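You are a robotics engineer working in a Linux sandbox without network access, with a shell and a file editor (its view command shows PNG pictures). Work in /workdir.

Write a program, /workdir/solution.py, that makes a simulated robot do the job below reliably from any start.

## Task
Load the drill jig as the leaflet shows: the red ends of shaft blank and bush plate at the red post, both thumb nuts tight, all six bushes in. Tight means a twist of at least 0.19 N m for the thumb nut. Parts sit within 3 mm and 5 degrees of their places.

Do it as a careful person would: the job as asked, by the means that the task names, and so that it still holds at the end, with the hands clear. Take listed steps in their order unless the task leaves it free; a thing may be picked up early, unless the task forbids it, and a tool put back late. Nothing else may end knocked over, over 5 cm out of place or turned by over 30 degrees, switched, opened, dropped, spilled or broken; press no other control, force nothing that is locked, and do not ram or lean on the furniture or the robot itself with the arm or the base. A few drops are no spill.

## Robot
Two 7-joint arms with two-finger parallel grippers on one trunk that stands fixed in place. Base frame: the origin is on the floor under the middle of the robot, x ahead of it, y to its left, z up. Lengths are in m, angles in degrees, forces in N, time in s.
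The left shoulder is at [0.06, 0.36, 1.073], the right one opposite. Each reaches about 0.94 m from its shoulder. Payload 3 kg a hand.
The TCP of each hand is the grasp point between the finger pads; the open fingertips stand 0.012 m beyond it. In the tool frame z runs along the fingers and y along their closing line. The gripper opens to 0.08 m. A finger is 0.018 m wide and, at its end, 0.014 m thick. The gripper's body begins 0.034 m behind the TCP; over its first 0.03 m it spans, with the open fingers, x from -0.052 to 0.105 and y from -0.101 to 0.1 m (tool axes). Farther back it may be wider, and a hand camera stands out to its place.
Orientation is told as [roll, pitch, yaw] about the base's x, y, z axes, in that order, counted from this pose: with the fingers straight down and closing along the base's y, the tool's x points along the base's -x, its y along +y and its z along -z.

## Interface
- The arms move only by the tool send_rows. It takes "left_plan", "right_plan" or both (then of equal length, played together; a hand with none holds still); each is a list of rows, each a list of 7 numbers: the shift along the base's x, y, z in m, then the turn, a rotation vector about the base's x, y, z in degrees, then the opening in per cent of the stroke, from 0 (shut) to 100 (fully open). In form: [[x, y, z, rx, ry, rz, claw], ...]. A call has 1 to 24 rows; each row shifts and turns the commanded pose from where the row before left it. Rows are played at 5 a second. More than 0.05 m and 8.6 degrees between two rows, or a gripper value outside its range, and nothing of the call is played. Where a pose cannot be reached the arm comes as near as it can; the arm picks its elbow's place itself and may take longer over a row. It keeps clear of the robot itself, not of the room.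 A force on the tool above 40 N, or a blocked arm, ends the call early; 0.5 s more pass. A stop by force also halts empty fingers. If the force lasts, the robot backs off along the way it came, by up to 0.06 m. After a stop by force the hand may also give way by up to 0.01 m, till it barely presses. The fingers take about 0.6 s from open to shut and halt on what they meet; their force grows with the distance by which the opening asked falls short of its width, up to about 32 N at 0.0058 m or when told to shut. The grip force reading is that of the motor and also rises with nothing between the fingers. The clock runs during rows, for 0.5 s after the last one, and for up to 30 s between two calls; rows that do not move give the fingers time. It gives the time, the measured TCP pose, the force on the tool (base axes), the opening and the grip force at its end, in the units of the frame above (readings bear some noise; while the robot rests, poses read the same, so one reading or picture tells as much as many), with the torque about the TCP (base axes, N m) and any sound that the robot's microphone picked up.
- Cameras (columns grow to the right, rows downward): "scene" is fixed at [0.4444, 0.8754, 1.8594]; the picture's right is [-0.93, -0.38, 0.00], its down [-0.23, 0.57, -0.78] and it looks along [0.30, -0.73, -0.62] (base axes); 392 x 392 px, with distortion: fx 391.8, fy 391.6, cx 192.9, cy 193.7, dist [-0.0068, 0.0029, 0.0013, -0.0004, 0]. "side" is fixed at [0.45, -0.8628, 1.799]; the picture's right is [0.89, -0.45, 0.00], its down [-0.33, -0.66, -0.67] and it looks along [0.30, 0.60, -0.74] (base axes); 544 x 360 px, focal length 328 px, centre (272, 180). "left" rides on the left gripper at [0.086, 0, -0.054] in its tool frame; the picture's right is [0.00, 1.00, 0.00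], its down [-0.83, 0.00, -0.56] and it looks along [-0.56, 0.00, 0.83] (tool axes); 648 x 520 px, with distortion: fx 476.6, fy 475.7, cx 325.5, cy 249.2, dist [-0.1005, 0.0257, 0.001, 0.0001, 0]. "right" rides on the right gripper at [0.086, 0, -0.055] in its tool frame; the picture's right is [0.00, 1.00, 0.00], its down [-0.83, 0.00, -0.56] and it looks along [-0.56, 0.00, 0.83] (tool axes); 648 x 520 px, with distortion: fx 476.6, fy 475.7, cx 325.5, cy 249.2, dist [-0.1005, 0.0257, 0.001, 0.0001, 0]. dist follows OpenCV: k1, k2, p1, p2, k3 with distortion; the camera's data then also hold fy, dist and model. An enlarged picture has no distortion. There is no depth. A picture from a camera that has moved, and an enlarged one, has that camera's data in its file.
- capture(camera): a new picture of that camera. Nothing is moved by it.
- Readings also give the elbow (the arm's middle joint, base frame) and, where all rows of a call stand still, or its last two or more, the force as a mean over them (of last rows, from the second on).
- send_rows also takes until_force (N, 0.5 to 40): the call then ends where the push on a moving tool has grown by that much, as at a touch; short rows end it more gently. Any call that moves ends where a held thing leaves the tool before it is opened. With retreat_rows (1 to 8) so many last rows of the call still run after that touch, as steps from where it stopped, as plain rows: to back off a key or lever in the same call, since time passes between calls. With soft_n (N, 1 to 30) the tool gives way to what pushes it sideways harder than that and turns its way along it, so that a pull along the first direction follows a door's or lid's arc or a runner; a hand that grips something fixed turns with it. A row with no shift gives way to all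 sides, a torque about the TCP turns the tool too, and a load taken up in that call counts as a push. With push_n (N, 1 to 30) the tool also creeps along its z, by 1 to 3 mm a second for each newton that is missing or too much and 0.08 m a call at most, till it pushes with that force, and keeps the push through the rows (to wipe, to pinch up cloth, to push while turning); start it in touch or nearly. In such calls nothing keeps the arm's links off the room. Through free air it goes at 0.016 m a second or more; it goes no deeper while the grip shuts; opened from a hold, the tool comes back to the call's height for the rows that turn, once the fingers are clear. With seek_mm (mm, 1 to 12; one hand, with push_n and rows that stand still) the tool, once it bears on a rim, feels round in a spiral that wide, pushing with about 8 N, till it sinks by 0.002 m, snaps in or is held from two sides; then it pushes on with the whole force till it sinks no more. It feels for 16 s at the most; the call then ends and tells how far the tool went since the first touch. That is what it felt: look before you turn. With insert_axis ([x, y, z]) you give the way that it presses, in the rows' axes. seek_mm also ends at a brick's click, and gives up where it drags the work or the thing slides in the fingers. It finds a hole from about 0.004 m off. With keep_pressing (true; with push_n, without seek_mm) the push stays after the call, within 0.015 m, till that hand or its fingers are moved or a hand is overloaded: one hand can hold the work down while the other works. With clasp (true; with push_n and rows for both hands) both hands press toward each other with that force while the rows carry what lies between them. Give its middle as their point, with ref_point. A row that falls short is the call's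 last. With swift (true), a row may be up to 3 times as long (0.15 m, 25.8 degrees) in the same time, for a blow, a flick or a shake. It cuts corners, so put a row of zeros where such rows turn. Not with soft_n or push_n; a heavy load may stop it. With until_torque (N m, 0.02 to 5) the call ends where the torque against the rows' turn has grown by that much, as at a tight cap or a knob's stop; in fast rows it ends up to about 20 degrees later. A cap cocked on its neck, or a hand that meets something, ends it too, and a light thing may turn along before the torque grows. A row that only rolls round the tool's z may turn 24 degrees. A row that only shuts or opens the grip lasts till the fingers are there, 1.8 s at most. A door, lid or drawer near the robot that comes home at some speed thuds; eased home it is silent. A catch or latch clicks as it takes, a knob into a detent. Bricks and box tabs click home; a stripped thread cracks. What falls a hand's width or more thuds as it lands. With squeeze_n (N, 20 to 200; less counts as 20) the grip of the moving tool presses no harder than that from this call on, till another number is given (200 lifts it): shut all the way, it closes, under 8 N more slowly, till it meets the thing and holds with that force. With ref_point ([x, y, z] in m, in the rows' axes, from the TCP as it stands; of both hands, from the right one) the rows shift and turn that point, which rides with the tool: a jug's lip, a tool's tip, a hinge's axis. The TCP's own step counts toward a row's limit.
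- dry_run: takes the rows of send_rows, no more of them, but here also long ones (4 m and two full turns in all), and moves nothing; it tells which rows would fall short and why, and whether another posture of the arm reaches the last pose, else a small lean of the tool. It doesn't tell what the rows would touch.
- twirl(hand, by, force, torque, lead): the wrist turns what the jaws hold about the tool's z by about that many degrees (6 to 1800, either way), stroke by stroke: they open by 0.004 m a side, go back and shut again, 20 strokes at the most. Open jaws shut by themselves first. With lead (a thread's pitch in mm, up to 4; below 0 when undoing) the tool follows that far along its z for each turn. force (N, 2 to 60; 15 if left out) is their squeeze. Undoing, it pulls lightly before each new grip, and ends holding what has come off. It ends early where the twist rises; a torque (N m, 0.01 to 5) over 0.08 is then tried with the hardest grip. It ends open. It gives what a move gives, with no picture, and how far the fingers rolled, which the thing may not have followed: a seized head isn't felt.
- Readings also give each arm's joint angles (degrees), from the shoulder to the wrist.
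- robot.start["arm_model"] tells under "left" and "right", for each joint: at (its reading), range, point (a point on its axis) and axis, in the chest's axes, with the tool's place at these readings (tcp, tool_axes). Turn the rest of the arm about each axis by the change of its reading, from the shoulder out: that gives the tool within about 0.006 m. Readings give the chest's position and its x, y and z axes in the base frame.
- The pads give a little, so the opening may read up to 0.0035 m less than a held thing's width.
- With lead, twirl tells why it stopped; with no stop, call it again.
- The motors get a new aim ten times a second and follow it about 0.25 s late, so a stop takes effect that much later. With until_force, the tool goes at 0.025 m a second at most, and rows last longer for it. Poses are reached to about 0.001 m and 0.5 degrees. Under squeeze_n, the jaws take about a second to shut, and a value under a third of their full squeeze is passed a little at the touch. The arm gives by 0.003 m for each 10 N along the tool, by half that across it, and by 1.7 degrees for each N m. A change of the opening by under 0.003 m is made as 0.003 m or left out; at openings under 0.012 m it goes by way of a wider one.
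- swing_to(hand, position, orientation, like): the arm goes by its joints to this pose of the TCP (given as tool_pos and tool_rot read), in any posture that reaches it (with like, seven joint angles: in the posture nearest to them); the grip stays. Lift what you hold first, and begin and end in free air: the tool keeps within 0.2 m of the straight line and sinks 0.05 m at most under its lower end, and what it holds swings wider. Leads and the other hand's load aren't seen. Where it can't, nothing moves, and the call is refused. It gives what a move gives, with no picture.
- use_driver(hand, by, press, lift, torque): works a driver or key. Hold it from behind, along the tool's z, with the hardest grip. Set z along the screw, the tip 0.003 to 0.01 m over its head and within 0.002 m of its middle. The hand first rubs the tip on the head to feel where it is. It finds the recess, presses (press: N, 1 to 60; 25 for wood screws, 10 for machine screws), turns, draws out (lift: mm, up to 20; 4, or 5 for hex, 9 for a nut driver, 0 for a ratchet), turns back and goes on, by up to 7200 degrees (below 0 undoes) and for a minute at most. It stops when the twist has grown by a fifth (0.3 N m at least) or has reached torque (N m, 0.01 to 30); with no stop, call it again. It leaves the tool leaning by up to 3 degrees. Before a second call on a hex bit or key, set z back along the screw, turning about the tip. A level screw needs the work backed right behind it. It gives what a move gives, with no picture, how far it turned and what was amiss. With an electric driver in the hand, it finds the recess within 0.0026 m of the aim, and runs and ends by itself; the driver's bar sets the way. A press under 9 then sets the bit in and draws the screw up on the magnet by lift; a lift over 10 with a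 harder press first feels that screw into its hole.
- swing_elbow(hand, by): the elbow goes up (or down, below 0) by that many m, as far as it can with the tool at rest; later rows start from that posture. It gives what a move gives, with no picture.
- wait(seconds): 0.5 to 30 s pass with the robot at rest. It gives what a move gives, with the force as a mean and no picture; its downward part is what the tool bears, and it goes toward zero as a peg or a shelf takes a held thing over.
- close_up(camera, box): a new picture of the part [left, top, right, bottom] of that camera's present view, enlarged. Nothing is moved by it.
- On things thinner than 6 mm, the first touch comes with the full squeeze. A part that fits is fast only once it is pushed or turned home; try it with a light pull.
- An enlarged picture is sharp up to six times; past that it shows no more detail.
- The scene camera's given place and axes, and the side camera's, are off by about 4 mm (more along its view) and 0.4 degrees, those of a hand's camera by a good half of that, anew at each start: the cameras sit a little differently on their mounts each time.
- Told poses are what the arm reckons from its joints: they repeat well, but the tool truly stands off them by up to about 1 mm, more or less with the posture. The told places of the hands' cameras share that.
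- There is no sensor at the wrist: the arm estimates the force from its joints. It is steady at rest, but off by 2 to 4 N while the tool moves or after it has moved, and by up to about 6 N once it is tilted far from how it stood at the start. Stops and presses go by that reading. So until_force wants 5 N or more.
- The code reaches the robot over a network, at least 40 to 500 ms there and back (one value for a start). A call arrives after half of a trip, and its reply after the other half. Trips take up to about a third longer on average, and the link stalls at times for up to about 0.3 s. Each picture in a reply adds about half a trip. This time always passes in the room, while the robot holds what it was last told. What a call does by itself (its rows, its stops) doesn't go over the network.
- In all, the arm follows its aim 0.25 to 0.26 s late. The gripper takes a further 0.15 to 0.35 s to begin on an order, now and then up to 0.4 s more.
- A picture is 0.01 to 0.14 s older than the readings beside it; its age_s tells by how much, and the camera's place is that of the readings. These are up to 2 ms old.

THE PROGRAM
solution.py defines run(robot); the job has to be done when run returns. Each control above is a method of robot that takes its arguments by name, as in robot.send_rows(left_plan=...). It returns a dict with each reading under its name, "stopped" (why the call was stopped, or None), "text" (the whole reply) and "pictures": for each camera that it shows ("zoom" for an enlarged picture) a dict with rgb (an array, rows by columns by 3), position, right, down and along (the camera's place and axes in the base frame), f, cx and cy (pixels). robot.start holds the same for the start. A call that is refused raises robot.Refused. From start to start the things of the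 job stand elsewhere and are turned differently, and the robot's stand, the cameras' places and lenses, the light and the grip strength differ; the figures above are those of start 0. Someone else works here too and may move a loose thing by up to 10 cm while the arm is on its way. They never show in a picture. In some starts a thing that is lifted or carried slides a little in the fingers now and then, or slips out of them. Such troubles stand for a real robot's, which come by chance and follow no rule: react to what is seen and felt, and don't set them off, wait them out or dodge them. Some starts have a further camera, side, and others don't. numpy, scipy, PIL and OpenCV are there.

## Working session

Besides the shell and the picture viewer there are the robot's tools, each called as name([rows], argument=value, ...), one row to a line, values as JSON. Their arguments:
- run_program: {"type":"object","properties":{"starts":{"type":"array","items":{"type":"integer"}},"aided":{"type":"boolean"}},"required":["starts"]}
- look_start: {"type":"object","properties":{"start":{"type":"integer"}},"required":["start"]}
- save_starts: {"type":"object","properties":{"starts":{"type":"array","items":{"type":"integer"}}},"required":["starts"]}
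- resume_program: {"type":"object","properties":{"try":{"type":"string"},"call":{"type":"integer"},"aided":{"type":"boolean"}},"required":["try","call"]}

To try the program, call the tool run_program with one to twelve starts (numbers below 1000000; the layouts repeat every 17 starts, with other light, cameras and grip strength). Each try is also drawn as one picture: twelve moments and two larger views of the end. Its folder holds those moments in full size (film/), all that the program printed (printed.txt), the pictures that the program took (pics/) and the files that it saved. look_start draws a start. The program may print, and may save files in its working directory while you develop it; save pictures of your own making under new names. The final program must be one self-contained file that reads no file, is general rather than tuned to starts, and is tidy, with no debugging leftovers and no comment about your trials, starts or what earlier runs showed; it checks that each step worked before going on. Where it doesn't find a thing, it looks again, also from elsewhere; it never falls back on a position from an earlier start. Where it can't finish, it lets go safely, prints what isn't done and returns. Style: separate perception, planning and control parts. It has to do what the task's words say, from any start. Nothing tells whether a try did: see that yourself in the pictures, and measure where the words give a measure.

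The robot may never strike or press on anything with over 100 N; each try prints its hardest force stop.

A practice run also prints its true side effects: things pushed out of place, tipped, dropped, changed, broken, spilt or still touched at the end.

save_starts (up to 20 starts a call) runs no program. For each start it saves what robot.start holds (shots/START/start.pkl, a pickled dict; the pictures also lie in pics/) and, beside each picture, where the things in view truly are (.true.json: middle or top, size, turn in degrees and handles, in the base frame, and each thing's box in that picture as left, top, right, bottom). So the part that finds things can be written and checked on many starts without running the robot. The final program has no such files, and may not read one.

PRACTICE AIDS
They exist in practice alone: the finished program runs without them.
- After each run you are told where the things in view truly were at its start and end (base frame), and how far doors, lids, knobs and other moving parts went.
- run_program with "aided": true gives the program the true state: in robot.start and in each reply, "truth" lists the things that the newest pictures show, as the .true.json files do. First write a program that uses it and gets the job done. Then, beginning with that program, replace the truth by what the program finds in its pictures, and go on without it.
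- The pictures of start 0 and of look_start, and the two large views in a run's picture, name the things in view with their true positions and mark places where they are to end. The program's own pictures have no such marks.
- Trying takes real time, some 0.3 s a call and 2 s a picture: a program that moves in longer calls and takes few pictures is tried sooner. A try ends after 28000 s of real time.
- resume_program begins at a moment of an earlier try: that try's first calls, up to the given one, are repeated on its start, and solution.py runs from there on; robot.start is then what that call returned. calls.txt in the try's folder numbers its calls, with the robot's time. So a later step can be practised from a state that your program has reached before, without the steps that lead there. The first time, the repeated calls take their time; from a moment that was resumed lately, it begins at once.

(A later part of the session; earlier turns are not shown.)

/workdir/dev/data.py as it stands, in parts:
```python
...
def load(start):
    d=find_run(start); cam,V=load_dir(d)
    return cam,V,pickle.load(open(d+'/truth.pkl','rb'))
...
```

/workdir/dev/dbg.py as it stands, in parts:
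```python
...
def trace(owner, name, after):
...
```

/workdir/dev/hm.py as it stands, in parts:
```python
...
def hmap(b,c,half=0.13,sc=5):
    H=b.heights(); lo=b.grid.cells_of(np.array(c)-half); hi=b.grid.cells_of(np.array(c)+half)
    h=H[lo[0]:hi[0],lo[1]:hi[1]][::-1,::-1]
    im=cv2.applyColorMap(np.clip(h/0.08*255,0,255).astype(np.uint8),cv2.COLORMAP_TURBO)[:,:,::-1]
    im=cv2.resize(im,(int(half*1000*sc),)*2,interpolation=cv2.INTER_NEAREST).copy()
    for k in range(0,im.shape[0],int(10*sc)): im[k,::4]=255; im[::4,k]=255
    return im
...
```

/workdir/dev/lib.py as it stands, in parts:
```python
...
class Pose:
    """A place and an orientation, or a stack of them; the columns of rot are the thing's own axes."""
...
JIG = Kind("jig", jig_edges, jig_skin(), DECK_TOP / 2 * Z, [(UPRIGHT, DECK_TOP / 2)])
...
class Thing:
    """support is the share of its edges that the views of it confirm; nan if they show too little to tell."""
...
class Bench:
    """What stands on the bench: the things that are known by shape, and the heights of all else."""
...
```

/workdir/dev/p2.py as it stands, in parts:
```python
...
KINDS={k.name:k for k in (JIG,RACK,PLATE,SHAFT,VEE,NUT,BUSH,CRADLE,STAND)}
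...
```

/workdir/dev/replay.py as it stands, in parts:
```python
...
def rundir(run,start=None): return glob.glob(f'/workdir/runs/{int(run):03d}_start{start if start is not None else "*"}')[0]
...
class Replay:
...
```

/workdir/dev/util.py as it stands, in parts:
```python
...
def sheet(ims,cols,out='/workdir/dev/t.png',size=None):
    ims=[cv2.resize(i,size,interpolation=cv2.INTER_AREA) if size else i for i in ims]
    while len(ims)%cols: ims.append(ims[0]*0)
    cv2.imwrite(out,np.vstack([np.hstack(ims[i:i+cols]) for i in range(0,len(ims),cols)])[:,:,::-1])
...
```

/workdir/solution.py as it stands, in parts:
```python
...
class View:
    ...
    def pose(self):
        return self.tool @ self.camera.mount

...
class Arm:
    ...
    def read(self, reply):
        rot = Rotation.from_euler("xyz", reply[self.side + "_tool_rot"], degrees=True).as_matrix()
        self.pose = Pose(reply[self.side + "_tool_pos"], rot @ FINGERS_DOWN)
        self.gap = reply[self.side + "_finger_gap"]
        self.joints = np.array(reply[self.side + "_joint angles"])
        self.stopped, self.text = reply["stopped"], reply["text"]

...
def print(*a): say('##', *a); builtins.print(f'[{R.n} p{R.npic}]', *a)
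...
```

```bash
cd /workdir/dev; cat > tr.sh <<'EOF'
#!/bin/bash
awk -v a=$3 -v b=$4 '{n=substr($1,2)+0} n>=a&&n<=b' /workdir/runs/$(printf %03d $1)_start$2/trace.txt | cut -c1-${5:-200}
EOF
chmod +x tr.sh; ./tr.sh 19 4 0 1000 190 | head -90
```

```text
[34 p15 60s] locate_jig [ 672.2 -229.8  798.9] [-90.   0.   0.] mount [1.2 0.3 1.2] (8s)
[38 p17 80s] recognise vee block guess [ 624.2 -419.8  813.9] -> vee block [ 624.6 -417.6  814.7] up 1.00 s0.95 err [ 0.6  0.4 -0.3] tilt 0 yaw -16.0 
[43 p19 88s] recognise vee block guess [ 744.2 -367.8  813.9] -> vee block [ 746.2 -367.   815.1] up 1.00 s0.99 err [0.2 0.  0.1] tilt 0 yaw -52.0 
[43 p19 88s] recognise shaft blank guess [ 524.2 -227.8  817.9] -> shaft blank [ 524.3 -229.9  819.1] up 1.00 s0.68 err [0.3 0.1 0.1] tilt 0 yaw 90.0 
[43 p19 88s] recognise bush plate guess [ 566.2 -209.8  804.9] -> bush plate [ 566.5 -209.6  805.7] up 1.00 s0.82 err [ 0.5  0.4 -0.3] tilt 0 yaw -88.0 
[47 p21 107s] recognise thumb nut guess [ 572.2 -399.8  805.9] -> thumb nut [ 570.  -400.6  807.7] up 1.00 s0.97 err [-0.   0.4  0.7] tilt 0 yaw -113.0 
[51 p23 113s] recognise thumb nut guess [506.2 -53.8 805.9] -> thumb nut [503.7 -55.3 807.4] up 1.00 s0.92 err [-0.3  0.7  0.4] tilt 0 yaw -77.0 
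[55 p25 118s] recognise drill bush guess [522.2  -1.8 808.9] -> drill bush [521.8  -1.5 809.6] up 1.00 s0.87 err [ 0.8  0.5 -0.4] tilt 0 yaw 52.0 
[63 p27 136s] recognise drill bush guess [680.2 110.2 808.9] -> drill bush [679.8 110.4 809.4] up 1.00 s0.73 err [ 0.8  0.4 -0.6] tilt 0 yaw -44.0 
[67 p29 142s] recognise drill bush guess [584.2 -25.8 813.9] -> drill bush [584.3 -25.5 814.8] up 1.00 s0.83 err [ 0.3  0.5 -0.2] tilt 0 yaw -90.0 
[71 p31 153s] recognise drill bush guess [738.2   2.2 808.9] -> drill bush [738.5   0.5 810.5] up 1.00 s0.91 err [0.5 0.5 0.5] tilt 0 yaw 12.0 
[75 p33 159s] recognise drill bush guess [592.2  48.2 808.9] -> drill bush [592.5  45.  806.2] up 0.00 s0.78 err [ 0.5  1.  -1.8] tilt 90 yaw 0.0 
[78 p34 168s] recognise drill bush guess [774.2 264.2 808.9] -> None 
[83 p36 180s] recognise drill bush guess [622.2 -61.8 808.9] -> drill bush [622.8 -62.  806.5] up 0.36 s0.87 err [ 0.8 -0.  -0.5] tilt 69 yaw 61.0 
[83 p36 180s] PLAN drill bush [622.8 -62.  806.5] up 0.36 s0.87 err [ 0.8 -0.  -0.5] tilt 69 yaw 61.0 :: c14.3 g6.5 sw3 firm 0 seat None room4 sh0 pick [-75.  -1.] place [-100.   -1.] tool [
[94 p38 226s] take gap 14.8 hold [ 9.9  3.  13.1] [-160.2  -69.8  179.2] joints [ 33.8  32.2  -6.1 108.4   3.9  39.8 100.4] 
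[95 p38 227s] send_rows {} stopped in row 5 : the held thing left the tool;  z 894.4
[95 p38 227s] ## drill bush: the drill bush slipped out of the fingers
[100 p40 235s] recognise drill bush guess [619.2 -63.2 884.7] -> None 
[100 p40 235s] PLAN vee block [ 624.6 -417.6  814.7] up 1.00 s0.95 err [ 0.6  0.4 -0.3] tilt 0 yaw -16.0 :: c2.8 g2.0 sw0 firm 1 seat 54 room4 sh0 pick [164.   0.] place [90.  0.] tool [ 5. 
[113 p42 255s] take gap 35.9 hold [ 5.   0.  29.2] [-180.    -0.4 -180. ] joints [ -19.8   21.9   13.7  124.3   -8.6   35.1 -164.1] 
[115 p43 260s] fit_held vee block moved [-0.5  0.1  0.4] [ 0.1 -0.3 -0. ] err [ 0.6  0.5 -0.8] tilt 0 yaw -90.0 
[115 p43 260s] correction [-0.2 -0.1 -0.1] yaw 0.02 
[119 p43 267s] insert off goal [0.4 0.1 0.4] F [-2.2 -0.5  4.4] 
[122 p44 271s] is_seated True err [-0.1  0.4 -1.2] tilt 0 yaw -90.0 
[122 p44 271s] PLAN vee block [ 746.2 -367.   815.1] up 1.00 s0.99 err [0.2 0.  0.1] tilt 0 yaw -52.0 :: c17.8 g5.7 sw0 firm 1 seat -62 room4 sh0 pick [38.  0.] place [-0.  0.] tool [-0. 32.
[133 p46 289s] take gap 30.0 hold [-5.4 -0.  32.3] [ -90.     0.  -179.7] joints [  2.5  37.8  -3.9  95.4   3.3  47.3 -41.4] 
[135 p47 293s] fit_held vee block moved [-0.5  0.   0.3] [ 0.3 -0.3 -0.1] err [ 0.9  0.5 -0.3] tilt 1 yaw -90.0 
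[135 p47 293s] correction [ 0.2  0.1 -0. ] yaw -0.03 
[141 p47 301s] insert off goal [0.4 0.1 0.7] F [-0.3  0.5  1.8] 
[144 p48 305s] is_seated True err [ 0.4 -0.1 -1.1] tilt 0 yaw -90.0 
[144 p48 305s] PLAN shaft blank [ 524.3 -229.9  819.1] up 1.00 s0.68 err [0.3 0.1 0.1] tilt 0 yaw 90.0 :: c5.6 g2.0 sw0 firm 1 seat 0 room4 sh0 pick [90.  0.] place [-90.   0.] tool [12.   6
[151 p50 318s] take gap 9.2 hold [11.2  0.   7.6] [-180.    -0.1  180. ] joints [ 10.8  12.    5.9 140.5  -2.4  27.5 -71.2] 
[154 p51 326s] fit_held shaft blank moved [ 0.   0.1 -0.1] [-0.  0.  0.] err [ 0.3 -1.5  0.1] tilt 1 yaw -90.0 
[154 p51 326s] correction [0. 0. 0.] yaw 0.00 
[160 p51 334s] send_rows {'until_force': 7} stopped in row 8 : FORCE;  z 848.1
[161 p51 338s] send_rows {'push_n': 7, 'seek_mm': 4, 'insert_axis': [0, 0, -1]} the right tool went since the first touch: [0.0002, -0.0002, -0.0027] | stopped in row 3 : it sank and bears a
[161 p51 338s] insert off goal [ 0.  -0.7  0.8] F [1.2 0.2 1.4] 
[164 p52 342s] is_seated True err [ 0.2 -0.8 -1. ] tilt 2 yaw -90.0 
[164 p52 342s] PLAN bush plate [ 566.5 -209.6  805.7] up 1.00 s0.82 err [ 0.5  0.4 -0.3] tilt 0 yaw -88.0 :: c4.0 g4.0 sw0 firm 1 seat 0 room4 sh0 pick [92.  0.] place [90.  0.] tool [ 0. 20
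[173 p54 359s] take gap 31.8 hold [-0.2  0.  20.3] [ -0.   -0.2 180. ] joints [  4.7  18.5  11.3 131.8  -7.4  30.3 -69.7] 
[174 p54 361s] send_rows {} stopped in row 7 : the held thing left the tool;  z 899.2
[174 p54 361s] ## bush plate: the bush plate slipped out of the fingers
[179 p56 369s] recognise bush plate guess [ 581.4 -213.1  884.9] -> None 
[210 p69 421s] recognise bush plate guess [ 568.2 -209.8  804.9] -> bush plate [ 567.7 -209.4  805.6] up 1.00 s0.83 err [ 0.7  0.6 -0.4] tilt 0 yaw -88.0 
[214 p71 447s] recognise drill bush guess [620.2 -57.8 808.9] -> drill bush [620.6 -58.5 810.1] up 1.00 s0.85 err [0.6 0.5 0.1] tilt 0 yaw 79.0 
[214 p71 447s] ## bush plate: the hand has no room at the bush plate
[219 p73 454s] recognise bush plate guess [ 567.7 -209.4  805.6] -> bush plate [ 567.5 -209.5  805.6] up 1.00 s0.98 err [ 0.5  0.5 -0.4] tilt 0 yaw -88.0 
[219 p73 454s] ## bush plate: the hand has no room at the bush plate
[224 p75 461s] recognise bush plate guess [ 567.5 -209.5  805.6] -> bush plate [ 567.6 -209.4  805.6] up 1.00 s0.98 err [ 0.6  0.6 -0.4] tilt 0 yaw -88.0 
[224 p75 461s] ## bush plate: the hand has no room at the bush plate
[229 p77 468s] recognise bush plate guess [ 567.6 -209.4  805.6] -> bush plate [ 567.5 -209.4  805.8] up 1.00 s0.98 err [ 0.5  0.6 -0.2] tilt 0 yaw -88.0 
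[229 p77 468s] ## bush plate: the hand has no room at the bush plate
[235 p79 475s] recognise bush plate guess [ 567.5 -209.4  805.8] -> bush plate [ 567.5 -209.4  805.5] up 1.00 s0.98 err [ 0.5  0.6 -0.5] tilt 0 yaw -88.0 
[235 p79 475s] ## bush plate: the hand has no room at the bush plate
[240 p81 482s] recognise bush plate guess [ 567.5 -209.4  805.5] -> bush plate [ 567.5 -209.6  805.8] up 1.00 s0.98 err [ 0.5  0.4 -0.2] tilt 0 yaw -88.0 
[240 p81 482s] ## bush plate: the hand has no room at the bush plate
[245 p83 488s] recognise bush plate guess [ 567.5 -209.6  805.8] -> bush plate [ 567.5 -209.5  805.7] up 1.00 s0.98 err [ 0.5  0.5 -0.3] tilt 0 yaw -88.0 
[245 p83 488s] ## bush plate: the hand has no room at the bush plate
[250 p85 495s] recognise bush plate guess [ 567.5 -209.5  805.7] -> bush plate [ 567.6 -209.5  805.6] up 1.00 s0.98 err [ 0.6  0.5 -0.4] tilt 0 yaw -88.0 
[250 p85 495s] ## bush plate: the hand has no room at the bush plate
[255 p87 502s] recognise bush plate guess [ 567.6 -209.5  805.6] -> bush plate [ 567.7 -209.4  805.6] up 1.00 s0.98 err [ 0.7  0.6 -0.4] tilt 0 yaw -88.0 
[256 p87 504s] ## Not done: 1 x bush plate, 2 x thumb nut, 6 x drill bush
[256 p87 504s] end, cpu 172
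```

```bash
cd /workdir; ls runs/019_start4; cat dev/pp.py; cat dev/hm.py; cat dev/p2.py; cat dev/util.py
```

```text
calls.txt
film
film.png
pics
printed.txt
rec.pkl
solution.py
trace.txt
import sys,cv2,numpy as np
from replay import *
from util import sheet
d=rundir(sys.argv[1],sys.argv[2]); fs=picfiles(d)
n=sum(bool(r[2].get('pictures')) for r in records(d)[1:]); fs=fs[-n:]
ims=[]
for k in sys.argv[3:]:
    im=cv2.imread(fs[int(k)-1])[:,:,::-1].copy(); im=cv2.resize(im,(648,520)); cv2.putText(im,k,(5,25),0,0.8,(255,255,0),2); ims.append(im)
c=2 if len(ims)<=4 else 3 if len(ims)<=9 else 4
sheet(ims,c,size={2:(648,520),3:(486,390),4:(388,312)}[c])
from p2 import *
def hmap(b,c,half=0.13,sc=5):
    H=b.heights(); lo=b.grid.cells_of(np.array(c)-half); hi=b.grid.cells_of(np.array(c)+half)
    h=H[lo[0]:hi[0],lo[1]:hi[1]][::-1,::-1]
    im=cv2.applyColorMap(np.clip(h/0.08*255,0,255).astype(np.uint8),cv2.COLORMAP_TURBO)[:,:,::-1]
    im=cv2.resize(im,(int(half*1000*sc),)*2,interpolation=cv2.INTER_NEAREST).copy()
    for k in range(0,im.shape[0],int(10*sc)): im[k,::4]=255; im[::4,k]=255
    return im
if __name__=='__main__':
    ims=[]
    for a in sys.argv[1:]:
        s,x,y=map(int,a.split(',')); b=bench(s+17); ims.append(hmap(b,b.jig.pose.pos[:2]+[x*MM,y*MM],0.12))
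    sheet(ims,2)
from util import *; import sys,time,pickle
KINDS={k.name:k for k in (JIG,RACK,PLATE,SHAFT,VEE,NUT,BUSH,CRADLE,STAND)}
def bench(s):
    d=pickle.load(open(f'/workdir/dev/bench{s}.pkl','rb'))
    b=Bench(Thing(JIG,Pose(*d['jig']),1,seated=True),d['z']); b.clutter=d['clutter']; b.area=d['area']
    b.things+=[Thing(KINDS[n],Pose(p,r),1) for n,p,r in d['things']]
    return b
R=Reach(np.array([.06,-.36,1.073]))
def desc(t):
    if t is None: return 'NONE'
    return 'c%.1f g%.1f sw%.0f seat %s room%.0f sh%.0f pick %s place %s'%(t.cost,t.grip.cost,t.grip.sweep*1000,t.seat and round(t.seat.pos[0]*1000),t.room*1000,t.short*1000,np.round(hand_angles(t.pick.rot))[:2],np.round(hand_angles((t.target@t.grip.tool).rot))[:2])
def run(s):
    b=bench(s); J=b.jig.pose
    def say(tag,th,t,t0): print(f'{s-17} {tag} {th.kind.name:11s} at {np.round((th.middle-J.pos)*1000)[:2]} up {th.pose.rot[2,2]:.1f} {desc(t)} {time.time()-t0:.0f}s',flush=True)
    for step in STEPS[3:]:
        for th in b.loose(step.kind):
            t0=time.time(); t=Planner(b,R,th).early_move(step)
            if t: say('EARLY',th,t,t0); th.pose=t.target
    for step in STEPS:
        seats=list(step.seats)
        for th in sorted(b.loose(step.kind),key=lambda t:(t.upright,abs(J.local(t.middle)[1])+max(abs(J.local(t.middle)[0])-.15,0) if t.kind is not BUSH else -t.middle[2])):
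            for k in range(3):
                t0=time.time(); t=Planner(b,R,th).next_move(step,seats)
                if t is None or t.cost>float(sys.argv[1]) or k or t.seat is None: say('',th,t,t0)
                if t is None: break
                th.pose=t.target
                if t.seat: th.seated=True; seats.remove(t.seat); break
if __name__=='__main__':
    for s in map(int,sys.argv[2:]): run(s+17)
import pickle,glob,json,sys
import numpy as np, cv2
from lib import *
import geo
np.set_printoptions(precision=2,suppress=True,linewidth=160)
def tool_of(p,r): return Pose(p,Rotation.from_euler('xyz',r,degrees=True).as_matrix()@FINGERS_DOWN)
def start_camera(s,side='right'):
    d=pickle.load(open(f'/workdir/shots/{s}/start.pkl','rb'))
    return Camera(d['pictures'][side],tool_of(d[side+'_tool_pos'],d[side+'_tool_rot']))
def draw(view,bodies,scale=1,colors=((255,255,0),(0,255,255),(255,0,255))):
    im=cv2.resize(view.lens['rgb'],None,fx=scale,fy=scale,interpolation=cv2.INTER_CUBIC)
    for k,b in enumerate(bodies):
        P,T=b.edges_in(view)
        for u in (view.project(P)+0.5)*scale-0.5: cv2.circle(im,(int(round(u[0]*16)),int(round(u[1]*16))),14,colors[k%len(colors)],-1,cv2.LINE_AA,4)
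    return im
def sheet(ims,cols,out='/workdir/dev/t.png',size=None):
    ims=[cv2.resize(i,size,interpolation=cv2.INTER_AREA) if size else i for i in ims]
    while len(ims)%cols: ims.append(ims[0]*0)
    cv2.imwrite(out,np.vstack([np.hstack(ims[i:i+cols]) for i in range(0,len(ims),cols)])[:,:,::-1])
def show(b): return f'{b.pose.pos*1000} ang {Rotation.from_matrix(b.pose.rot).as_euler("ZYX",degrees=True)} sup {b.support:.2f}/{b.seen}'
def run_views(run,mount=None):
    d=geo.rundir(run); log=pickle.load(open(d+'/log.pkl','rb'))
    fs=sorted(f for f in glob.glob(d+'/pics/*.png') if not f.split('/')[-1].startswith('000_'))
    fs.sort(key=lambda f:int(f.split('/')[-1].split('_')[0]))
    fs=fs[-len(log):]
    cam=start_camera(int(d.split('start')[-1])%17); cam.told=Pose(*log[0]['told']); cam.mount=Pose(*log[-1]['mount'])
    for f in glob.glob(d+'/pics/000_right.png'): cam.lens=geo.loadf(f)
    V=[View(geo.loadf(f),cam,l['pos'],l['gap']) for f,l in zip(fs,log)]
    for v,l in zip(V,log): v.tag=l['tag']; v.log=l
    return cam,V
def rectify(view,pose,z,x0,x1,y0,y1,res,grid=None):
    xs=np.arange(x0,x1,res); ys=np.arange(y0,y1,res); A,B=np.meshgrid(xs,ys)
    im=sample(view.lens['rgb'],view.project(pose(np.stack([A,B,A*0+z],-1))))
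    if grid:
        for u in np.arange(np.ceil(x0/grid)*grid,x1,grid):
            x=int(round((u-x0)/res)); im[::6,x:x+1]=(255,255,0); cv2.putText(im,str(int(round(u*1000))),(x-10,10),0,0.35,(255,255,0),1)
        for v in np.arange(np.ceil(y0/grid)*grid,y1,grid):
            y=int(round((v-y0)/res)); im[y:y+1,::6]=(255,255,0); cv2.putText(im,str(int(round(v*1000))),(0,y+4),0,0.35,(255,255,0),1)
    return im
```

```bash
cd /workdir/dev; cat > state.py <<'EOF'
"""state.py RUN START CALL [CALL...]: replay a run with its own code; save bench + camera at those calls"""
import sys,pickle,types,numpy as np
from replay import *
def dump(M,path):
    j=M.JOB; b=j.bench; c=j.hand.camera
    pickle.dump(dict(jig=(b.jig.pose.pos,b.jig.pose.rot),z=b.z,clutter=b.clutter.copy(),area=b.area,
        things=[(t.kind.name,t.pose.pos,t.pose.rot,t.seated) for t in b.things if t is not b.jig],mount=(c.mount.pos,c.mount.rot)),open(path,'wb'))
if __name__=='__main__':
    run,start=sys.argv[1:3]; calls=list(map(int,sys.argv[3:])); d=rundir(run,start)
    M=types.ModuleType('sol'); sys.modules['sol']=M; exec(open(d+'/solution.py').read(),M.__dict__)
    M.say=lambda *a: None
    class Rp(Replay):
        def __getattr__(s,name):
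            g=Replay.__getattr__(s,name)
            def h(**kw):
                if s.i in calls: dump(M,f'/workdir/dev/st_{run}_{start}_{s.i}.pkl')
                return g(**kw)
            return h
    try: M.run(Rp(d,max(calls)),save=False)
    except End as e: print(e)
EOF
(time python3 state.py 19 4 164 214) 2>&1 | tail -8 &
./tr.sh 19 13 0 1000 190 | grep -v -E "fit_held.*moved|correction|is_seated True|insert off" | awk 'NR>0' | cut -c1-230 | head -90; wait
```

```text
[30 p15 49s] locate_jig [ 621.7 -279.7  799. ] [-90.   0.   0.] mount [-4.8 -0.2  3.7] (7s)
[34 p17 70s] recognise vee block guess [ 633.7 -485.7  814. ] -> vee block [ 634.  -485.9  814.9] up 1.00 s0.96 err [-0.   1.1 -0.1] tilt 0 yaw -29.0 
[38 p19 77s] recognise vee block guess [ 673.7 -543.7  814. ] -> vee block [ 675.5 -545.5  816.1] up 1.00 s0.85 err [-0.5  0.5  1.1] tilt 0 yaw -93.0 
[38 p19 77s] recognise shaft blank guess [ 473.7 -277.7  818. ] -> shaft blank [ 473.9 -279.8  819.1] up 1.00 s0.67 err [-0.1  0.2  0.1] tilt 0 yaw 90.0 
[38 p19 77s] recognise bush plate guess [ 543.7 -299.7  805. ] -> bush plate [ 542.9 -299.5  805.8] up 1.00 s0.72 err [-0.1  0.5 -0.2] tilt 0 yaw -96.0 
[42 p21 98s] recognise thumb nut guess [ 515.7 -535.7  806. ] -> thumb nut [ 515.  -537.6  807.4] up 1.00 s0.96 err [0.  0.4 0.4] tilt 0 yaw 138.0 
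[46 p23 105s] recognise thumb nut guess [475.7  -5.7 806. ] -> thumb nut [475.1  -4.2 807.3] up 1.00 s0.86 err [0.1 0.8 0.3] tilt 0 yaw -113.0 
[50 p25 111s] recognise drill bush guess [567.7 -13.7 809. ] -> drill bush [567.9 -14.5 809.8] up 1.00 s0.80 err [-0.1  0.5 -0.2] tilt 0 yaw 115.0 
[54 p27 117s] recognise drill bush guess [ 587.7 -111.7  809. ] -> drill bush [ 588.9 -111.5  809.9] up 1.00 s0.90 err [-0.1  0.5 -0.1] tilt 0 yaw -16.0 
[59 p29 125s] recognise drill bush guess [659.7  60.3 809. ] -> drill bush [659.7  60.8 809.6] up 1.00 s0.95 err [ 0.7  0.8 -0.4] tilt 0 yaw 104.0 
[63 p31 132s] recognise drill bush guess [659.7 -29.7 809. ] -> drill bush [660.8 -30.7 809.7] up 1.00 s0.96 err [-0.2  0.3 -0.3] tilt 0 yaw 145.0 
[67 p32 141s] recognise drill bush guess [741.7 212.3 809. ] -> None 
[72 p34 154s] recognise drill bush guess [641.7 -75.7 809. ] -> drill bush [639.9 -76.4 806.7] up 0.36 s0.84 err [-0.1  0.6 -0.3] tilt 69 yaw -155.0 
[77 p36 163s] recognise drill bush guess [ 691.7 -101.7  809. ] -> drill bush [ 692.4 -103.   809.4] up 1.00 s0.89 err [ 0.4  0.  -0.6] tilt 0 yaw 17.0 
[77 p36 163s] PLAN drill bush [639.9 -76.4 806.7] up 0.36 s0.84 err [-0.1  0.6 -0.3] tilt 69 yaw -155.0 :: c9.7 g3.9 sw0 firm 1 seat None room4 sh0 pick [ 1. 17.] place [-90.  17.] tool [-8.
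[88 p38 209s] take gap 15.1 hold [ 8.3 -0.  18.7] [ 180.   -51.8 -180. ] joints [ 6.8 44.3 21.6 87.9 -8.2 65.9 29.5] 
[93 p38 224s] set_down [ 589.7 -542.3  802.8] [-90.  69.   0.] 
[97 p40 231s] recognise drill bush guess [ 589.7 -551.7  806.4] -> drill bush [ 590.1 -549.9  806.4] up 0.36 s0.85 err [ 0.1  0.1 -0.6] tilt 69 yaw 115.0 
[97 p40 231s] PLAN vee block [ 634.  -485.9  814.9] up 1.00 s0.96 err [-0.   1.1 -0.1] tilt 0 yaw -29.0 :: c0.2 g0.1 sw0 firm 1 seat 54 room4 sh0 pick [151.   0.] place [90.  0.] tool [ 0. 2
[108 p42 251s] take gap 35.9 hold [-0.7 -0.  26.3] [-180.    -0.4  180. ] joints [ -44.6   29.5   32.6  117.9  -24.7   39.7 -147.4] 
[109 p42 253s] send_rows {} stopped in row 7 : the held thing left the tool;  z 905.2
[109 p42 253s] ## vee block: the vee block slipped out of the fingers
[114 p44 263s] recognise vee block guess [ 632.5 -477.6  893.9] -> None 
[150 p59 337s] recognise vee block guess [ 635.7 -487.7  814. ] -> vee block [ 637.3 -487.6  815.1] up 1.00 s0.90 err [-0.7  0.4  0.1] tilt 0 yaw -45.0 
[150 p59 337s] PLAN vee block [ 675.5 -545.5  816.1] up 1.00 s0.85 err [-0.5  0.5  1.1] tilt 0 yaw -93.0 :: c4.5 g4.5 sw0 firm 1 seat 54 room4 sh0 pick [-3.  0.] place [-0.  0.] tool [ 0. 32
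[160 p61 366s] take gap 29.8 hold [-0.1 -0.  32.2] [ -90.     0.  -179.9] joints [-38.9  34.3  24.  105.6 -19.1  44.2  -2. ] 
[172 p63 386s] PLAN vee block [ 637.3 -487.6  815.1] up 1.00 s0.90 err [-0.7  0.4  0.1] tilt 0 yaw -45.0 :: c4.6 g4.5 sw0 firm 1 seat -62 room4 sh0 pick [45.  0.] place [-0.  0.] tool [ 0. 3
[183 p65 403s] take gap 29.8 hold [ 0.4 -0.  32.1] [-90.    0.  179.8] joints [-22.6  24.9  10.1 118.6  -6.8  37.  -53.1] 
[194 p67 421s] PLAN shaft blank [ 473.9 -279.8  819.1] up 1.00 s0.67 err [-0.1  0.2  0.1] tilt 0 yaw 90.0 :: c7.3 g4.0 sw0 firm 1 seat 0 room4 sh0 pick [90.  0.] place [-90.   0.] tool [0.  
[205 p69 440s] take gap 9.2 hold [ 0.  -0.   9.5] [180.  -0. 180.] joints [-11.7   4.1  21.9 152.3  -3.7  24.  -76.4] 
[215 p70 460s] send_rows {'until_force': 7} stopped in row 9 : FORCE;  z 847.2
[218 p71 464s] PLAN bush plate [ 542.9 -299.5  805.8] up 1.00 s0.72 err [-0.1  0.5 -0.2] tilt 0 yaw -96.0 :: c1.0 g0.0 sw0 firm 1 seat 0 room4 sh0 pick [84.  0.] place [90.  0.] tool [ 0.  1
[230 p73 485s] take gap 31.9 hold [-0.5  0.  15.6] [ -0.  -0. 180.] joints [-24.4  16.1  29.4 139.8 -17.5  26.9 -64.5] 
[242 p75 505s] PLAN thumb nut [ 515.  -537.6  807.4] up 1.00 s0.96 err [0.  0.4 0.4] tilt 0 yaw 138.0 :: c0.5 g0.0 sw0 firm 1 seat 134 room4 sh8 pick [30.  0.] place [30.  0.] tool [ 0.  13.
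[253 p77 522s] take gap 24.8 hold [ 0.7  0.  14.2] [-180.    -0.1 -180. ] joints [-35.4  14.3  13.1 139.8  -6.9  26.4 -46.3] 
[261 p78 534s] send_rows {'until_force': 8} stopped in row 7 : FORCE;  z 880.4
[262 p78 540s] send_rows {'push_n': 8, 'seek_mm': 4, 'insert_axis': [0, 0, -1]} the right tool went since the first touch: [-0.0007, 0.0, -0.0028] | stopped in row 3 : it sank and bears agai
[263 p78 605s] twirl {'hand': 'right', 'by': 1500, 'force': 40, 'torque': 0.3, 'lead': 1.25} fingers rolled: 1040.0 | strokes: 7 z 874.1
[269 p78 673s] twirl {'hand': 'right', 'by': 1500, 'force': 40, 'torque': 0.3, 'lead': 1.25} fingers rolled: 930.0 | strokes: 6 z 870.6
[274 p78 739s] twirl {'hand': 'right', 'by': 1500, 'force': 40, 'torque': 0.3, 'lead': 1.25} fingers rolled: 451.0 | strokes: 7 | stopped: the twist at the wrist rose to the torque asked for
[278 p78 751s] twist (-100, 5) {} -> -100 gap 25.0 
[286 p78 764s] send_rows {'until_torque': 0.25} stopped in row 4 : the torque grew by the amount asked;  z 871.4
[286 p78 764s] twist (-24, 2) {'until_torque': 0.25} -> -5 gap 24.8 
[290 p78 770s] send_rows {'until_torque': 0.25} stopped in row 3 : the torque grew by the amount asked;  z 871.4
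[290 p78 770s] twist (-24, 2) {'until_torque': 0.25} -> -3 gap 24.8 
[291 p78 771s] prove_tight True 
[294 p79 775s] PLAN thumb nut [475.1  -4.2 807.3] up 1.00 s0.86 err [0.1 0.8 0.3] tilt 0 yaw -113.0 :: c0.5 g0.0 sw0 firm 1 seat -134 room4 sh8 pick [30.  0.] place [30.  0.] tool [ 0.  13.5
[305 p81 793s] take gap 25.2 hold [ 0.1  0.  13.9] [ 180.     0.2 -180. ] joints [ 33.6  21.2   6.7 127.9  -4.8  31.3  14.3] 
[311 p82 803s] send_rows {'until_force': 8} stopped in row 8 : FORCE;  z 876.9
[312 p82 868s] twirl {'hand': 'right', 'by': 1500, 'force': 40, 'torque': 0.3, 'lead': 1.25} fingers rolled: 1040.0 | strokes: 7 z 873.5
[314 p82 933s] twirl {'hand': 'right', 'by': 1500, 'force': 40, 'torque': 0.3, 'lead': 1.25} fingers rolled: 900.0 | strokes: 6 z 870.0
[316 p82 971s] twirl {'hand': 'right', 'by': 1500, 'force': 40, 'torque': 0.3, 'lead': 1.25} fingers rolled: 256.0 | strokes: 4 | stopped: the twist at the wrist rose to the torque asked for
[320 p82 981s] twist (-100, 5) {} -> -100 gap 25.2 
[328 p82 994s] send_rows {'until_torque': 0.25} stopped in row 2 : the torque grew by the amount asked;  z 868.9
[328 p82 994s] twist (-24, 2) {'until_torque': 0.25} -> -0 gap 24.8 
[332 p82 999s] send_rows {'until_torque': 0.25} stopped in row 2 : the torque grew by the amount asked;  z 869.0
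[332 p82 999s] twist (-24, 2) {'until_torque': 0.25} -> -1 gap 24.8 
[333 p82 1001s] prove_tight True 
[336 p83 1004s] PLAN drill bush [ 590.1 -549.9  806.4] up 0.36 s0.85 err [ 0.1  0.1 -0.6] tilt 69 yaw 115.0 :: c6.9 g4.5 sw0 firm 1 seat -75 room4 sh2 pick [-89.  39.] place [-70. -30.] tool
[348 p85 1027s] take gap 15.1 hold [ 6.1 -0.  25.1] [-180.   -29.9  180. ] joints [-17.4  34.4 -14.4 105.7  43.4  71.3  32. ] 
[357 p86 1042s] send_rows {'until_force': 10} stopped in row 7 : FORCE;  z 880.0
[358 p86 1047s] send_rows {'push_n': 10, 'seek_mm': 4, 'insert_axis': [0, 0, -1]} the right tool went since the first touch: [0.0013, -0.0035, -0.0093] | stopped in row 3 : it sank and bears
[361 p87 1051s] PLAN drill bush [ 588.9 -111.5  809.9] up 1.00 s0.90 err [-0.1  0.5 -0.1] tilt 0 yaw -16.0 :: c4.3 g1.3 sw0 firm 1 seat -48 room4 sh0 pick [100.   6.] place [90.  6.] tool [ 
[374 p89 1074s] take gap 15.1 hold [-1.4 -0.  24.6] [-180.    6.  180.] joints [  8.   26.4  18.5 118.1 -21.9  40.2 -57.9] 
[382 p90 1086s] send_rows {'until_force': 10} stopped in row 6 : FORCE;  z 879.8
[383 p90 1090s] send_rows {'push_n': 10, 'seek_mm': 4, 'insert_axis': [0, 0, -1]} the right tool went since the first touch: [-0.0006, -0.0013, -0.0101] | stopped in row 3 : it sank and bear
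[386 p91 1094s] PLAN drill bush [567.9 -14.5 809.8] up 1.00 s0.80 err [-0.1  0.5 -0.2] tilt 0 yaw 115.0 :: c4.1 g1.7 sw0 firm 1 seat -21 room4 sh0 pick [90.  0.] place [-70.   0.] tool [ 6. 
[397 p93 1112s] take gap 15.1 hold [ 6.   0.  23.2] [-180.     0.2 -180. ] joints [ 14.7  31.   20.8 112.  -16.9  39.8 -44.6] 
[409 p95 1132s] PLAN drill bush [660.8 -30.7 809.7] up 1.00 s0.96 err [-0.2  0.3 -0.3] tilt 0 yaw 145.0 :: c1.6 g0.9 sw0 firm 1 seat 6 room4 sh0 pick [20.  0.] place [90.  0.] tool [-3. 23.]
[420 p97 1151s] take gap 14.7 hold [-2.3  0.  23.7] [180.    0.2 180. ] joints [19.7 39.1 10.4 95.4 -8.9 46.5 14.2] 
[432 p99 1170s] PLAN drill bush [659.7  60.8 809.6] up 1.00 s0.95 err [ 0.7  0.8 -0.4] tilt 0 yaw 104.0 :: c21.0 g11.8 sw24 firm 0 seat None room4 sh0 pick [ 70. -26.] place [ 90. -26.] tool
[443 p101 1204s] ## drill bush: the fingers didn't close on the drill bush
[449 p103 1216s] recognise drill bush guess [658.8  60.4 809.8] -> None 
[482 p118 1285s] recognise drill bush guess [633.7  70.3 809. ] -> drill bush [635.8  68.7 807.8] up 0.00 s0.81 err [-0.2  0.7 -0.2] tilt 90 yaw 70.0 
[482 p118 1285s] PLAN drill bush [ 692.4 -103.   809.4] up 1.00 s0.89 err [ 0.4  0.  -0.6] tilt 0 yaw 17.0 :: c3.6 g2.8 sw0 firm 1 seat 33 room4 sh0 pick [180.   6.] place [-80.   6.] tool [
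[503 p122 1329s] take gap 14.9 hold [ 3.9 -0.  24.6] [180.    6.1 180. ] joints [   4.2   37.7   20.1  101.8  -23.    38.5 -142.6] 
[515 p124 1353s] PLAN drill bush [635.8  68.7 807.8] up 0.00 s0.81 err [-0.2  0.7 -0.2] tilt 90 yaw 70.0 :: c30.9 g9.5 sw1 firm 0 seat None room2 sh0 pick [-121.   32.] place [-160.   12.] t
[528 p126 1407s] take gap 20.2 hold [-0.9  9.8 10.8] [-180.   -58.2 -100.9] joints [  -1.7   49.3   36.2  105.   -47.5    8.8 -175.1] 
[532 p126 1420s] set_down [ 534.7 -160.3  807. ] [-150.   70.   90.] 
[538 p128 1431s] recognise drill bush guess [ 529.7 -151.7  807. ] -> drill bush [ 532.  -151.4  807.1] up 0.00 s0.83 err [-0.   0.6 -0.9] tilt 90 yaw 19.0 
[538 p128 1431s] PLAN drill bush [ 532.  -151.4  807.1] up 0.00 s0.83 err [-0.   0.6 -0.9] tilt 90 yaw 19.0 :: c14.0 g5.5 sw0 firm 1 seat 72 room4 sh4 pick [108.  38.] place [ 90. -52.] tool
[549 p130 1450s] take gap 14.9 hold [12.5  0.  19.8] [-180.   -51.9 -180. ] joints [ 21.3  24.4  14.1 123.1 -50.8  59.4 -35.8] 
[551 p131 1456s] fit_held none 
[551 p131 1456s] ## drill bush: the drill bush has slid too far in the fingers
[554 p131 1466s] send_rows {'until_force': 6.0} stopped in row 11 : FORCE;  z 815.5
[556 p131 1470s] set_down [ 529.7 -151.7  807. ] [138.2  90.    0. ] 
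[560 p133 1478s] recognise drill bush guess [ 522.3 -145.   807. ] -> drill bush [ 522.7 -143.8  807.5] up 0.00 s0.87 err [-0.3  0.2 -0.5] tilt 90 yaw 49.0 
[560 p133 1478s] PLAN drill bush [ 522.7 -143.8  807.5] up 0.00 s0.87 err [-0.3  0.2 -0.5] tilt 90 yaw 49.0 :: c12.1 g5.5 sw0 firm 1 seat 72 room4 sh4 pick [140.  45.] place [ 90. -45.] tool
[572 p135 1500s] take gap 14.7 hold [ 9.4 -0.  22.6] [180.  -44.8 180. ] joints [ 24.   18.7  12.  135.1 -79.2  48.3 -36.9] 
[573 p135 1503s] send_rows {} stopped in row 14 : the held thing left the tool;  z 901.4
[95 p38] drill bush: the drill bush slipped out of the fingers
[174 p54] bush plate: the bush plate slipped out of the fingers
[214 p71] bush plate: the hand has no room at the bush plate
end of record

real	2m33.964s
user	2m34.461s
sys	0m0.664s
```

```bash
cd /workdir/dev; ./tr.sh 19 13 573 1000 200 | head -20; ./tr.sh 19 15 0 2000 230 | grep -v -E "fit_held.*moved|correction|is_seated True|insert off|twirl|twist|until_torque" | tail -32
cat > st.py <<'EOF'
from hm import *
def state(run,start,call):
    d=pickle.load(open(f'/workdir/dev/st_{run}_{start}_{call}.pkl','rb'))
    b=Bench(Thing(JIG,Pose(*d['jig']),1,seated=True),d['z']); b.clutter=d['clutter']; b.area=d['area']
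    b.things+=[Thing(KINDS[n],Pose(p,r),1,s) for n,p,r,s in d['things']]
    return b
EOF
python3 - <<'EOF'
from st import *
ims=[]
for c in (164,214):
    b=state(19,4,c); ims.append(hmap(b,[0.6,-0.21],0.14,4)); print([(t.kind.name,np.round(t.middle*1000)) for t in b.things])
sheet(ims,2)
EOF
```

```text
[573 p135 1503s] send_rows {} stopped in row 14 : the held thing left the tool;  z 901.4
[573 p135 1503s] ## drill bush: the drill bush slipped out of the fingers
[578 p137 1512s] recognise drill bush guess [ 568.8 -252.1  885.9] -> None 
[609 p152 1579s] recognise drill bush guess [ 543.7 -203.7  809. ] -> drill bush [ 543.  -203.2  809. ] up -1.00 s0.72 err [ 0.   0.8 -1. ] tilt 180 yaw -15.0 
[609 p152 1579s] ## drill bush: the hand has no room at the drill bush
[615 p154 1611s] recognise drill bush guess [ 543.  -203.2  809. ] -> drill bush [ 543.2 -203.1  808.8] up -1.00 s0.74 err [ 0.2  0.9 -1.2] tilt 180 yaw -15.0 
[615 p154 1611s] ## drill bush: the hand has no room at the drill bush
[621 p156 1642s] recognise drill bush guess [ 543.2 -203.1  808.8] -> drill bush [ 543.  -203.1  808.5] up -1.00 s0.71 err [-0.   0.9 -1.5] tilt 180 yaw -15.0 
[621 p156 1642s] ## drill bush: the hand has no room at the drill bush
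[626 p158 1670s] recognise drill bush guess [ 543.  -203.1  808.5] -> drill bush [ 543.3 -203.2  808.7] up -1.00 s0.75 err [ 0.3  0.8 -1.3] tilt 180 yaw -15.0 
[626 p158 1670s] ## drill bush: the hand has no room at the drill bush
[631 p160 1700s] recognise drill bush guess [ 543.3 -203.2  808.7] -> drill bush [ 543.1 -203.3  808.9] up -1.00 s0.68 err [ 0.1  0.7 -1.1] tilt 180 yaw -15.0 
[631 p160 1700s] ## drill bush: the hand has no room at the drill bush
[636 p162 1732s] recognise drill bush guess [ 543.1 -203.3  808.9] -> drill bush [ 543.  -203.1  809.1] up -1.00 s0.74 err [-0.   0.9 -0.9] tilt 180 yaw -15.0 
[636 p162 1732s] ## drill bush: the hand has no room at the drill bush
[641 p164 1764s] recognise drill bush guess [ 543.  -203.1  809.1] -> drill bush [ 543.2 -203.2  808.7] up -1.00 s0.73 err [ 0.2  0.8 -1.3] tilt 180 yaw -15.0 
[641 p164 1764s] ## drill bush: the hand has no room at the drill bush
[647 p166 1795s] recognise drill bush guess [ 543.2 -203.2  808.7] -> drill bush [ 543.1 -203.1  808.5] up -1.00 s0.77 err [ 0.1  0.9 -1.5] tilt 180 yaw -15.0 
[647 p166 1795s] ## drill bush: the hand has no room at the drill bush
[652 p168 1823s] recognise drill bush guess [ 543.1 -203.1  808.5] -> drill bush [ 543.2 -203.2  808.9] up -1.00 s0.70 err [ 0.2  0.8 -1.1] tilt 180 yaw -15.0 
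[419 p98 1148s] PLAN drill bush [510.1  21.4 810.2] up 1.00 s0.93 err [0.1 0.4 0.2] tilt 0 yaw 60.0 :: c0.5 g0.2 sw0 firm 1 seat 72 room4 sh0 pick [60.  0.] place [60.  0.] tool [ 0. 23.]
[427 p100 1161s] take gap 14.6 hold [ 0.2 -0.  23. ] [-180.    0. -180.] joints [ 21.7  26.7  18.6 118.6 -13.8  36.8 -10.5] 
[436 p101 1176s] send_rows {'until_force': 10} stopped in row 7 : FORCE;  z 878.0
[437 p101 1193s] send_rows {'push_n': 10, 'seek_mm': 4, 'insert_axis': [0, 0, -1]} the right tool went since the first touch: [0.0003, -0.0003, -0.0006] z 868.1
[440 p102 1198s] ## drill bush: the hand has no room at the drill bush
[445 p104 1236s] recognise drill bush guess [634.9  64.6 807.5] -> drill bush [635.   64.9 807.5] up 0.00 s0.80 err [ 1.   0.9 -0.5] tilt 90 yaw -114.0 
[445 p104 1236s] ## drill bush: the hand has no room at the drill bush
[451 p106 1272s] recognise drill bush guess [635.   64.9 807.5] -> drill bush [635.   65.  807.3] up 0.00 s0.88 err [ 1.   1.  -0.7] tilt 90 yaw -114.0 
[451 p106 1272s] ## drill bush: the hand has no room at the drill bush
[456 p108 1308s] recognise drill bush guess [635.   65.  807.3] -> drill bush [634.8  64.9 807.6] up 0.00 s0.79 err [ 0.8  0.9 -0.4] tilt 90 yaw -114.0 
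[456 p108 1308s] ## drill bush: the hand has no room at the drill bush
[461 p110 1344s] recognise drill bush guess [634.8  64.9 807.6] -> drill bush [635.1  64.9 807.6] up 0.00 s0.92 err [ 1.1  0.9 -0.4] tilt 90 yaw -114.0 
[461 p110 1344s] ## drill bush: the hand has no room at the drill bush
[466 p112 1379s] recognise drill bush guess [635.1  64.9 807.6] -> drill bush [634.7  64.6 807.7] up 0.00 s0.88 err [ 0.7  0.6 -0.3] tilt 90 yaw -114.0 
[466 p112 1379s] ## drill bush: the hand has no room at the drill bush
[471 p114 1411s] recognise drill bush guess [634.7  64.6 807.7] -> drill bush [635.1  64.9 807.5] up 0.00 s0.92 err [ 1.1  0.9 -0.5] tilt 90 yaw -114.0 
[471 p114 1411s] ## drill bush: the hand has no room at the drill bush
[476 p116 1445s] recognise drill bush guess [635.1  64.9 807.5] -> drill bush [634.6  65.  807.7] up 0.00 s0.81 err [ 0.6  1.  -0.3] tilt 90 yaw -114.0 
[476 p116 1445s] ## drill bush: the hand has no room at the drill bush
[482 p118 1484s] recognise drill bush guess [634.6  65.  807.7] -> drill bush [634.6  64.6 807.2] up 0.00 s0.79 err [ 0.6  0.6 -0.8] tilt 90 yaw -114.0 
[482 p118 1484s] ## drill bush: the hand has no room at the drill bush
[487 p120 1520s] recognise drill bush guess [634.6  64.6 807.2] -> drill bush [635.   65.  807.7] up 0.00 s0.90 err [ 1.   1.  -0.3] tilt 90 yaw -114.0 
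[487 p120 1520s] ## drill bush: the hand has no room at the drill bush
[492 p122 1554s] recognise drill bush guess [635.   65.  807.7] -> drill bush [635.   65.  807.6] up 0.00 s0.87 err [ 1.   1.  -0.4] tilt 90 yaw -114.0 
[492 p122 1554s] ## drill bush: the hand has no room at the drill bush
[498 p124 1592s] recognise drill bush guess [635.   65.  807.6] -> drill bush [634.9  64.9 807.9] up 0.00 s0.95 err [ 0.9  0.9 -0.1] tilt 90 yaw -114.0 
[498 p124 1592s] ## drill bush: the hand has no room at the drill bush
[503 p126 1629s] recognise drill bush guess [634.9  64.9 807.9] -> drill bush [634.9  65.  807.6] up 0.00 s0.88 err [ 0.9  1.  -0.4] tilt 90 yaw -114.0 
[503 p126 1629s] ## drill bush: the hand has no room at the drill bush
[508 p128 1665s] recognise drill bush guess [634.9  65.  807.6] -> drill bush [634.7  64.8 807.6] up 0.00 s0.82 err [ 0.7  0.8 -0.4] tilt 90 yaw -114.0 
[509 p128 1668s] ## Not done: 1 x drill bush
[509 p128 1668s] end, cpu 472
[('jig', array([ 672., -230.,  807.])), ('roller stand', array([ 792., -412.,  799.])), ('rack', array([620.,  -8., 807.])), ('vee block', array([ 672., -284.,  824.])), ('vee block', array([ 672., -168.,  824.])), ('shaft blank', array([ 672., -230.,  837.])), ('cradle', array([ 524., -230.,  799.])), ('bush plate', array([ 566., -210.,  806.])), ('thumb nut', array([ 570., -401.,  808.])), ('thumb nut', array([504., -55., 807.])), ('drill bush', array([522.,  -1., 810.])), ('drill bush', array([680., 110., 809.])), ('drill bush', array([584., -26., 815.])), ('drill bush', array([738.,   1., 810.])), ('drill bush', array([593.,  45., 806.]))]
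[('jig', array([ 672., -230.,  807.])), ('roller stand', array([ 792., -412.,  799.])), ('rack', array([620.,  -8., 807.])), ('vee block', array([ 672., -284.,  824.])), ('vee block', array([ 672., -168.,  824.])), ('shaft blank', array([ 672., -230.,  837.])), ('thumb nut', array([ 570., -401.,  808.])), ('thumb nut', array([504., -55., 807.])), ('drill bush', array([522.,  -1., 810.])), ('drill bush', array([680., 110., 809.])), ('drill bush', array([584., -26., 815.])), ('drill bush', array([738.,   1., 810.])), ('drill bush', array([593.,  45., 806.])), ('bush plate', array([ 568., -209.,  806.])), ('drill bush', array([621., -58., 810.]))]
```

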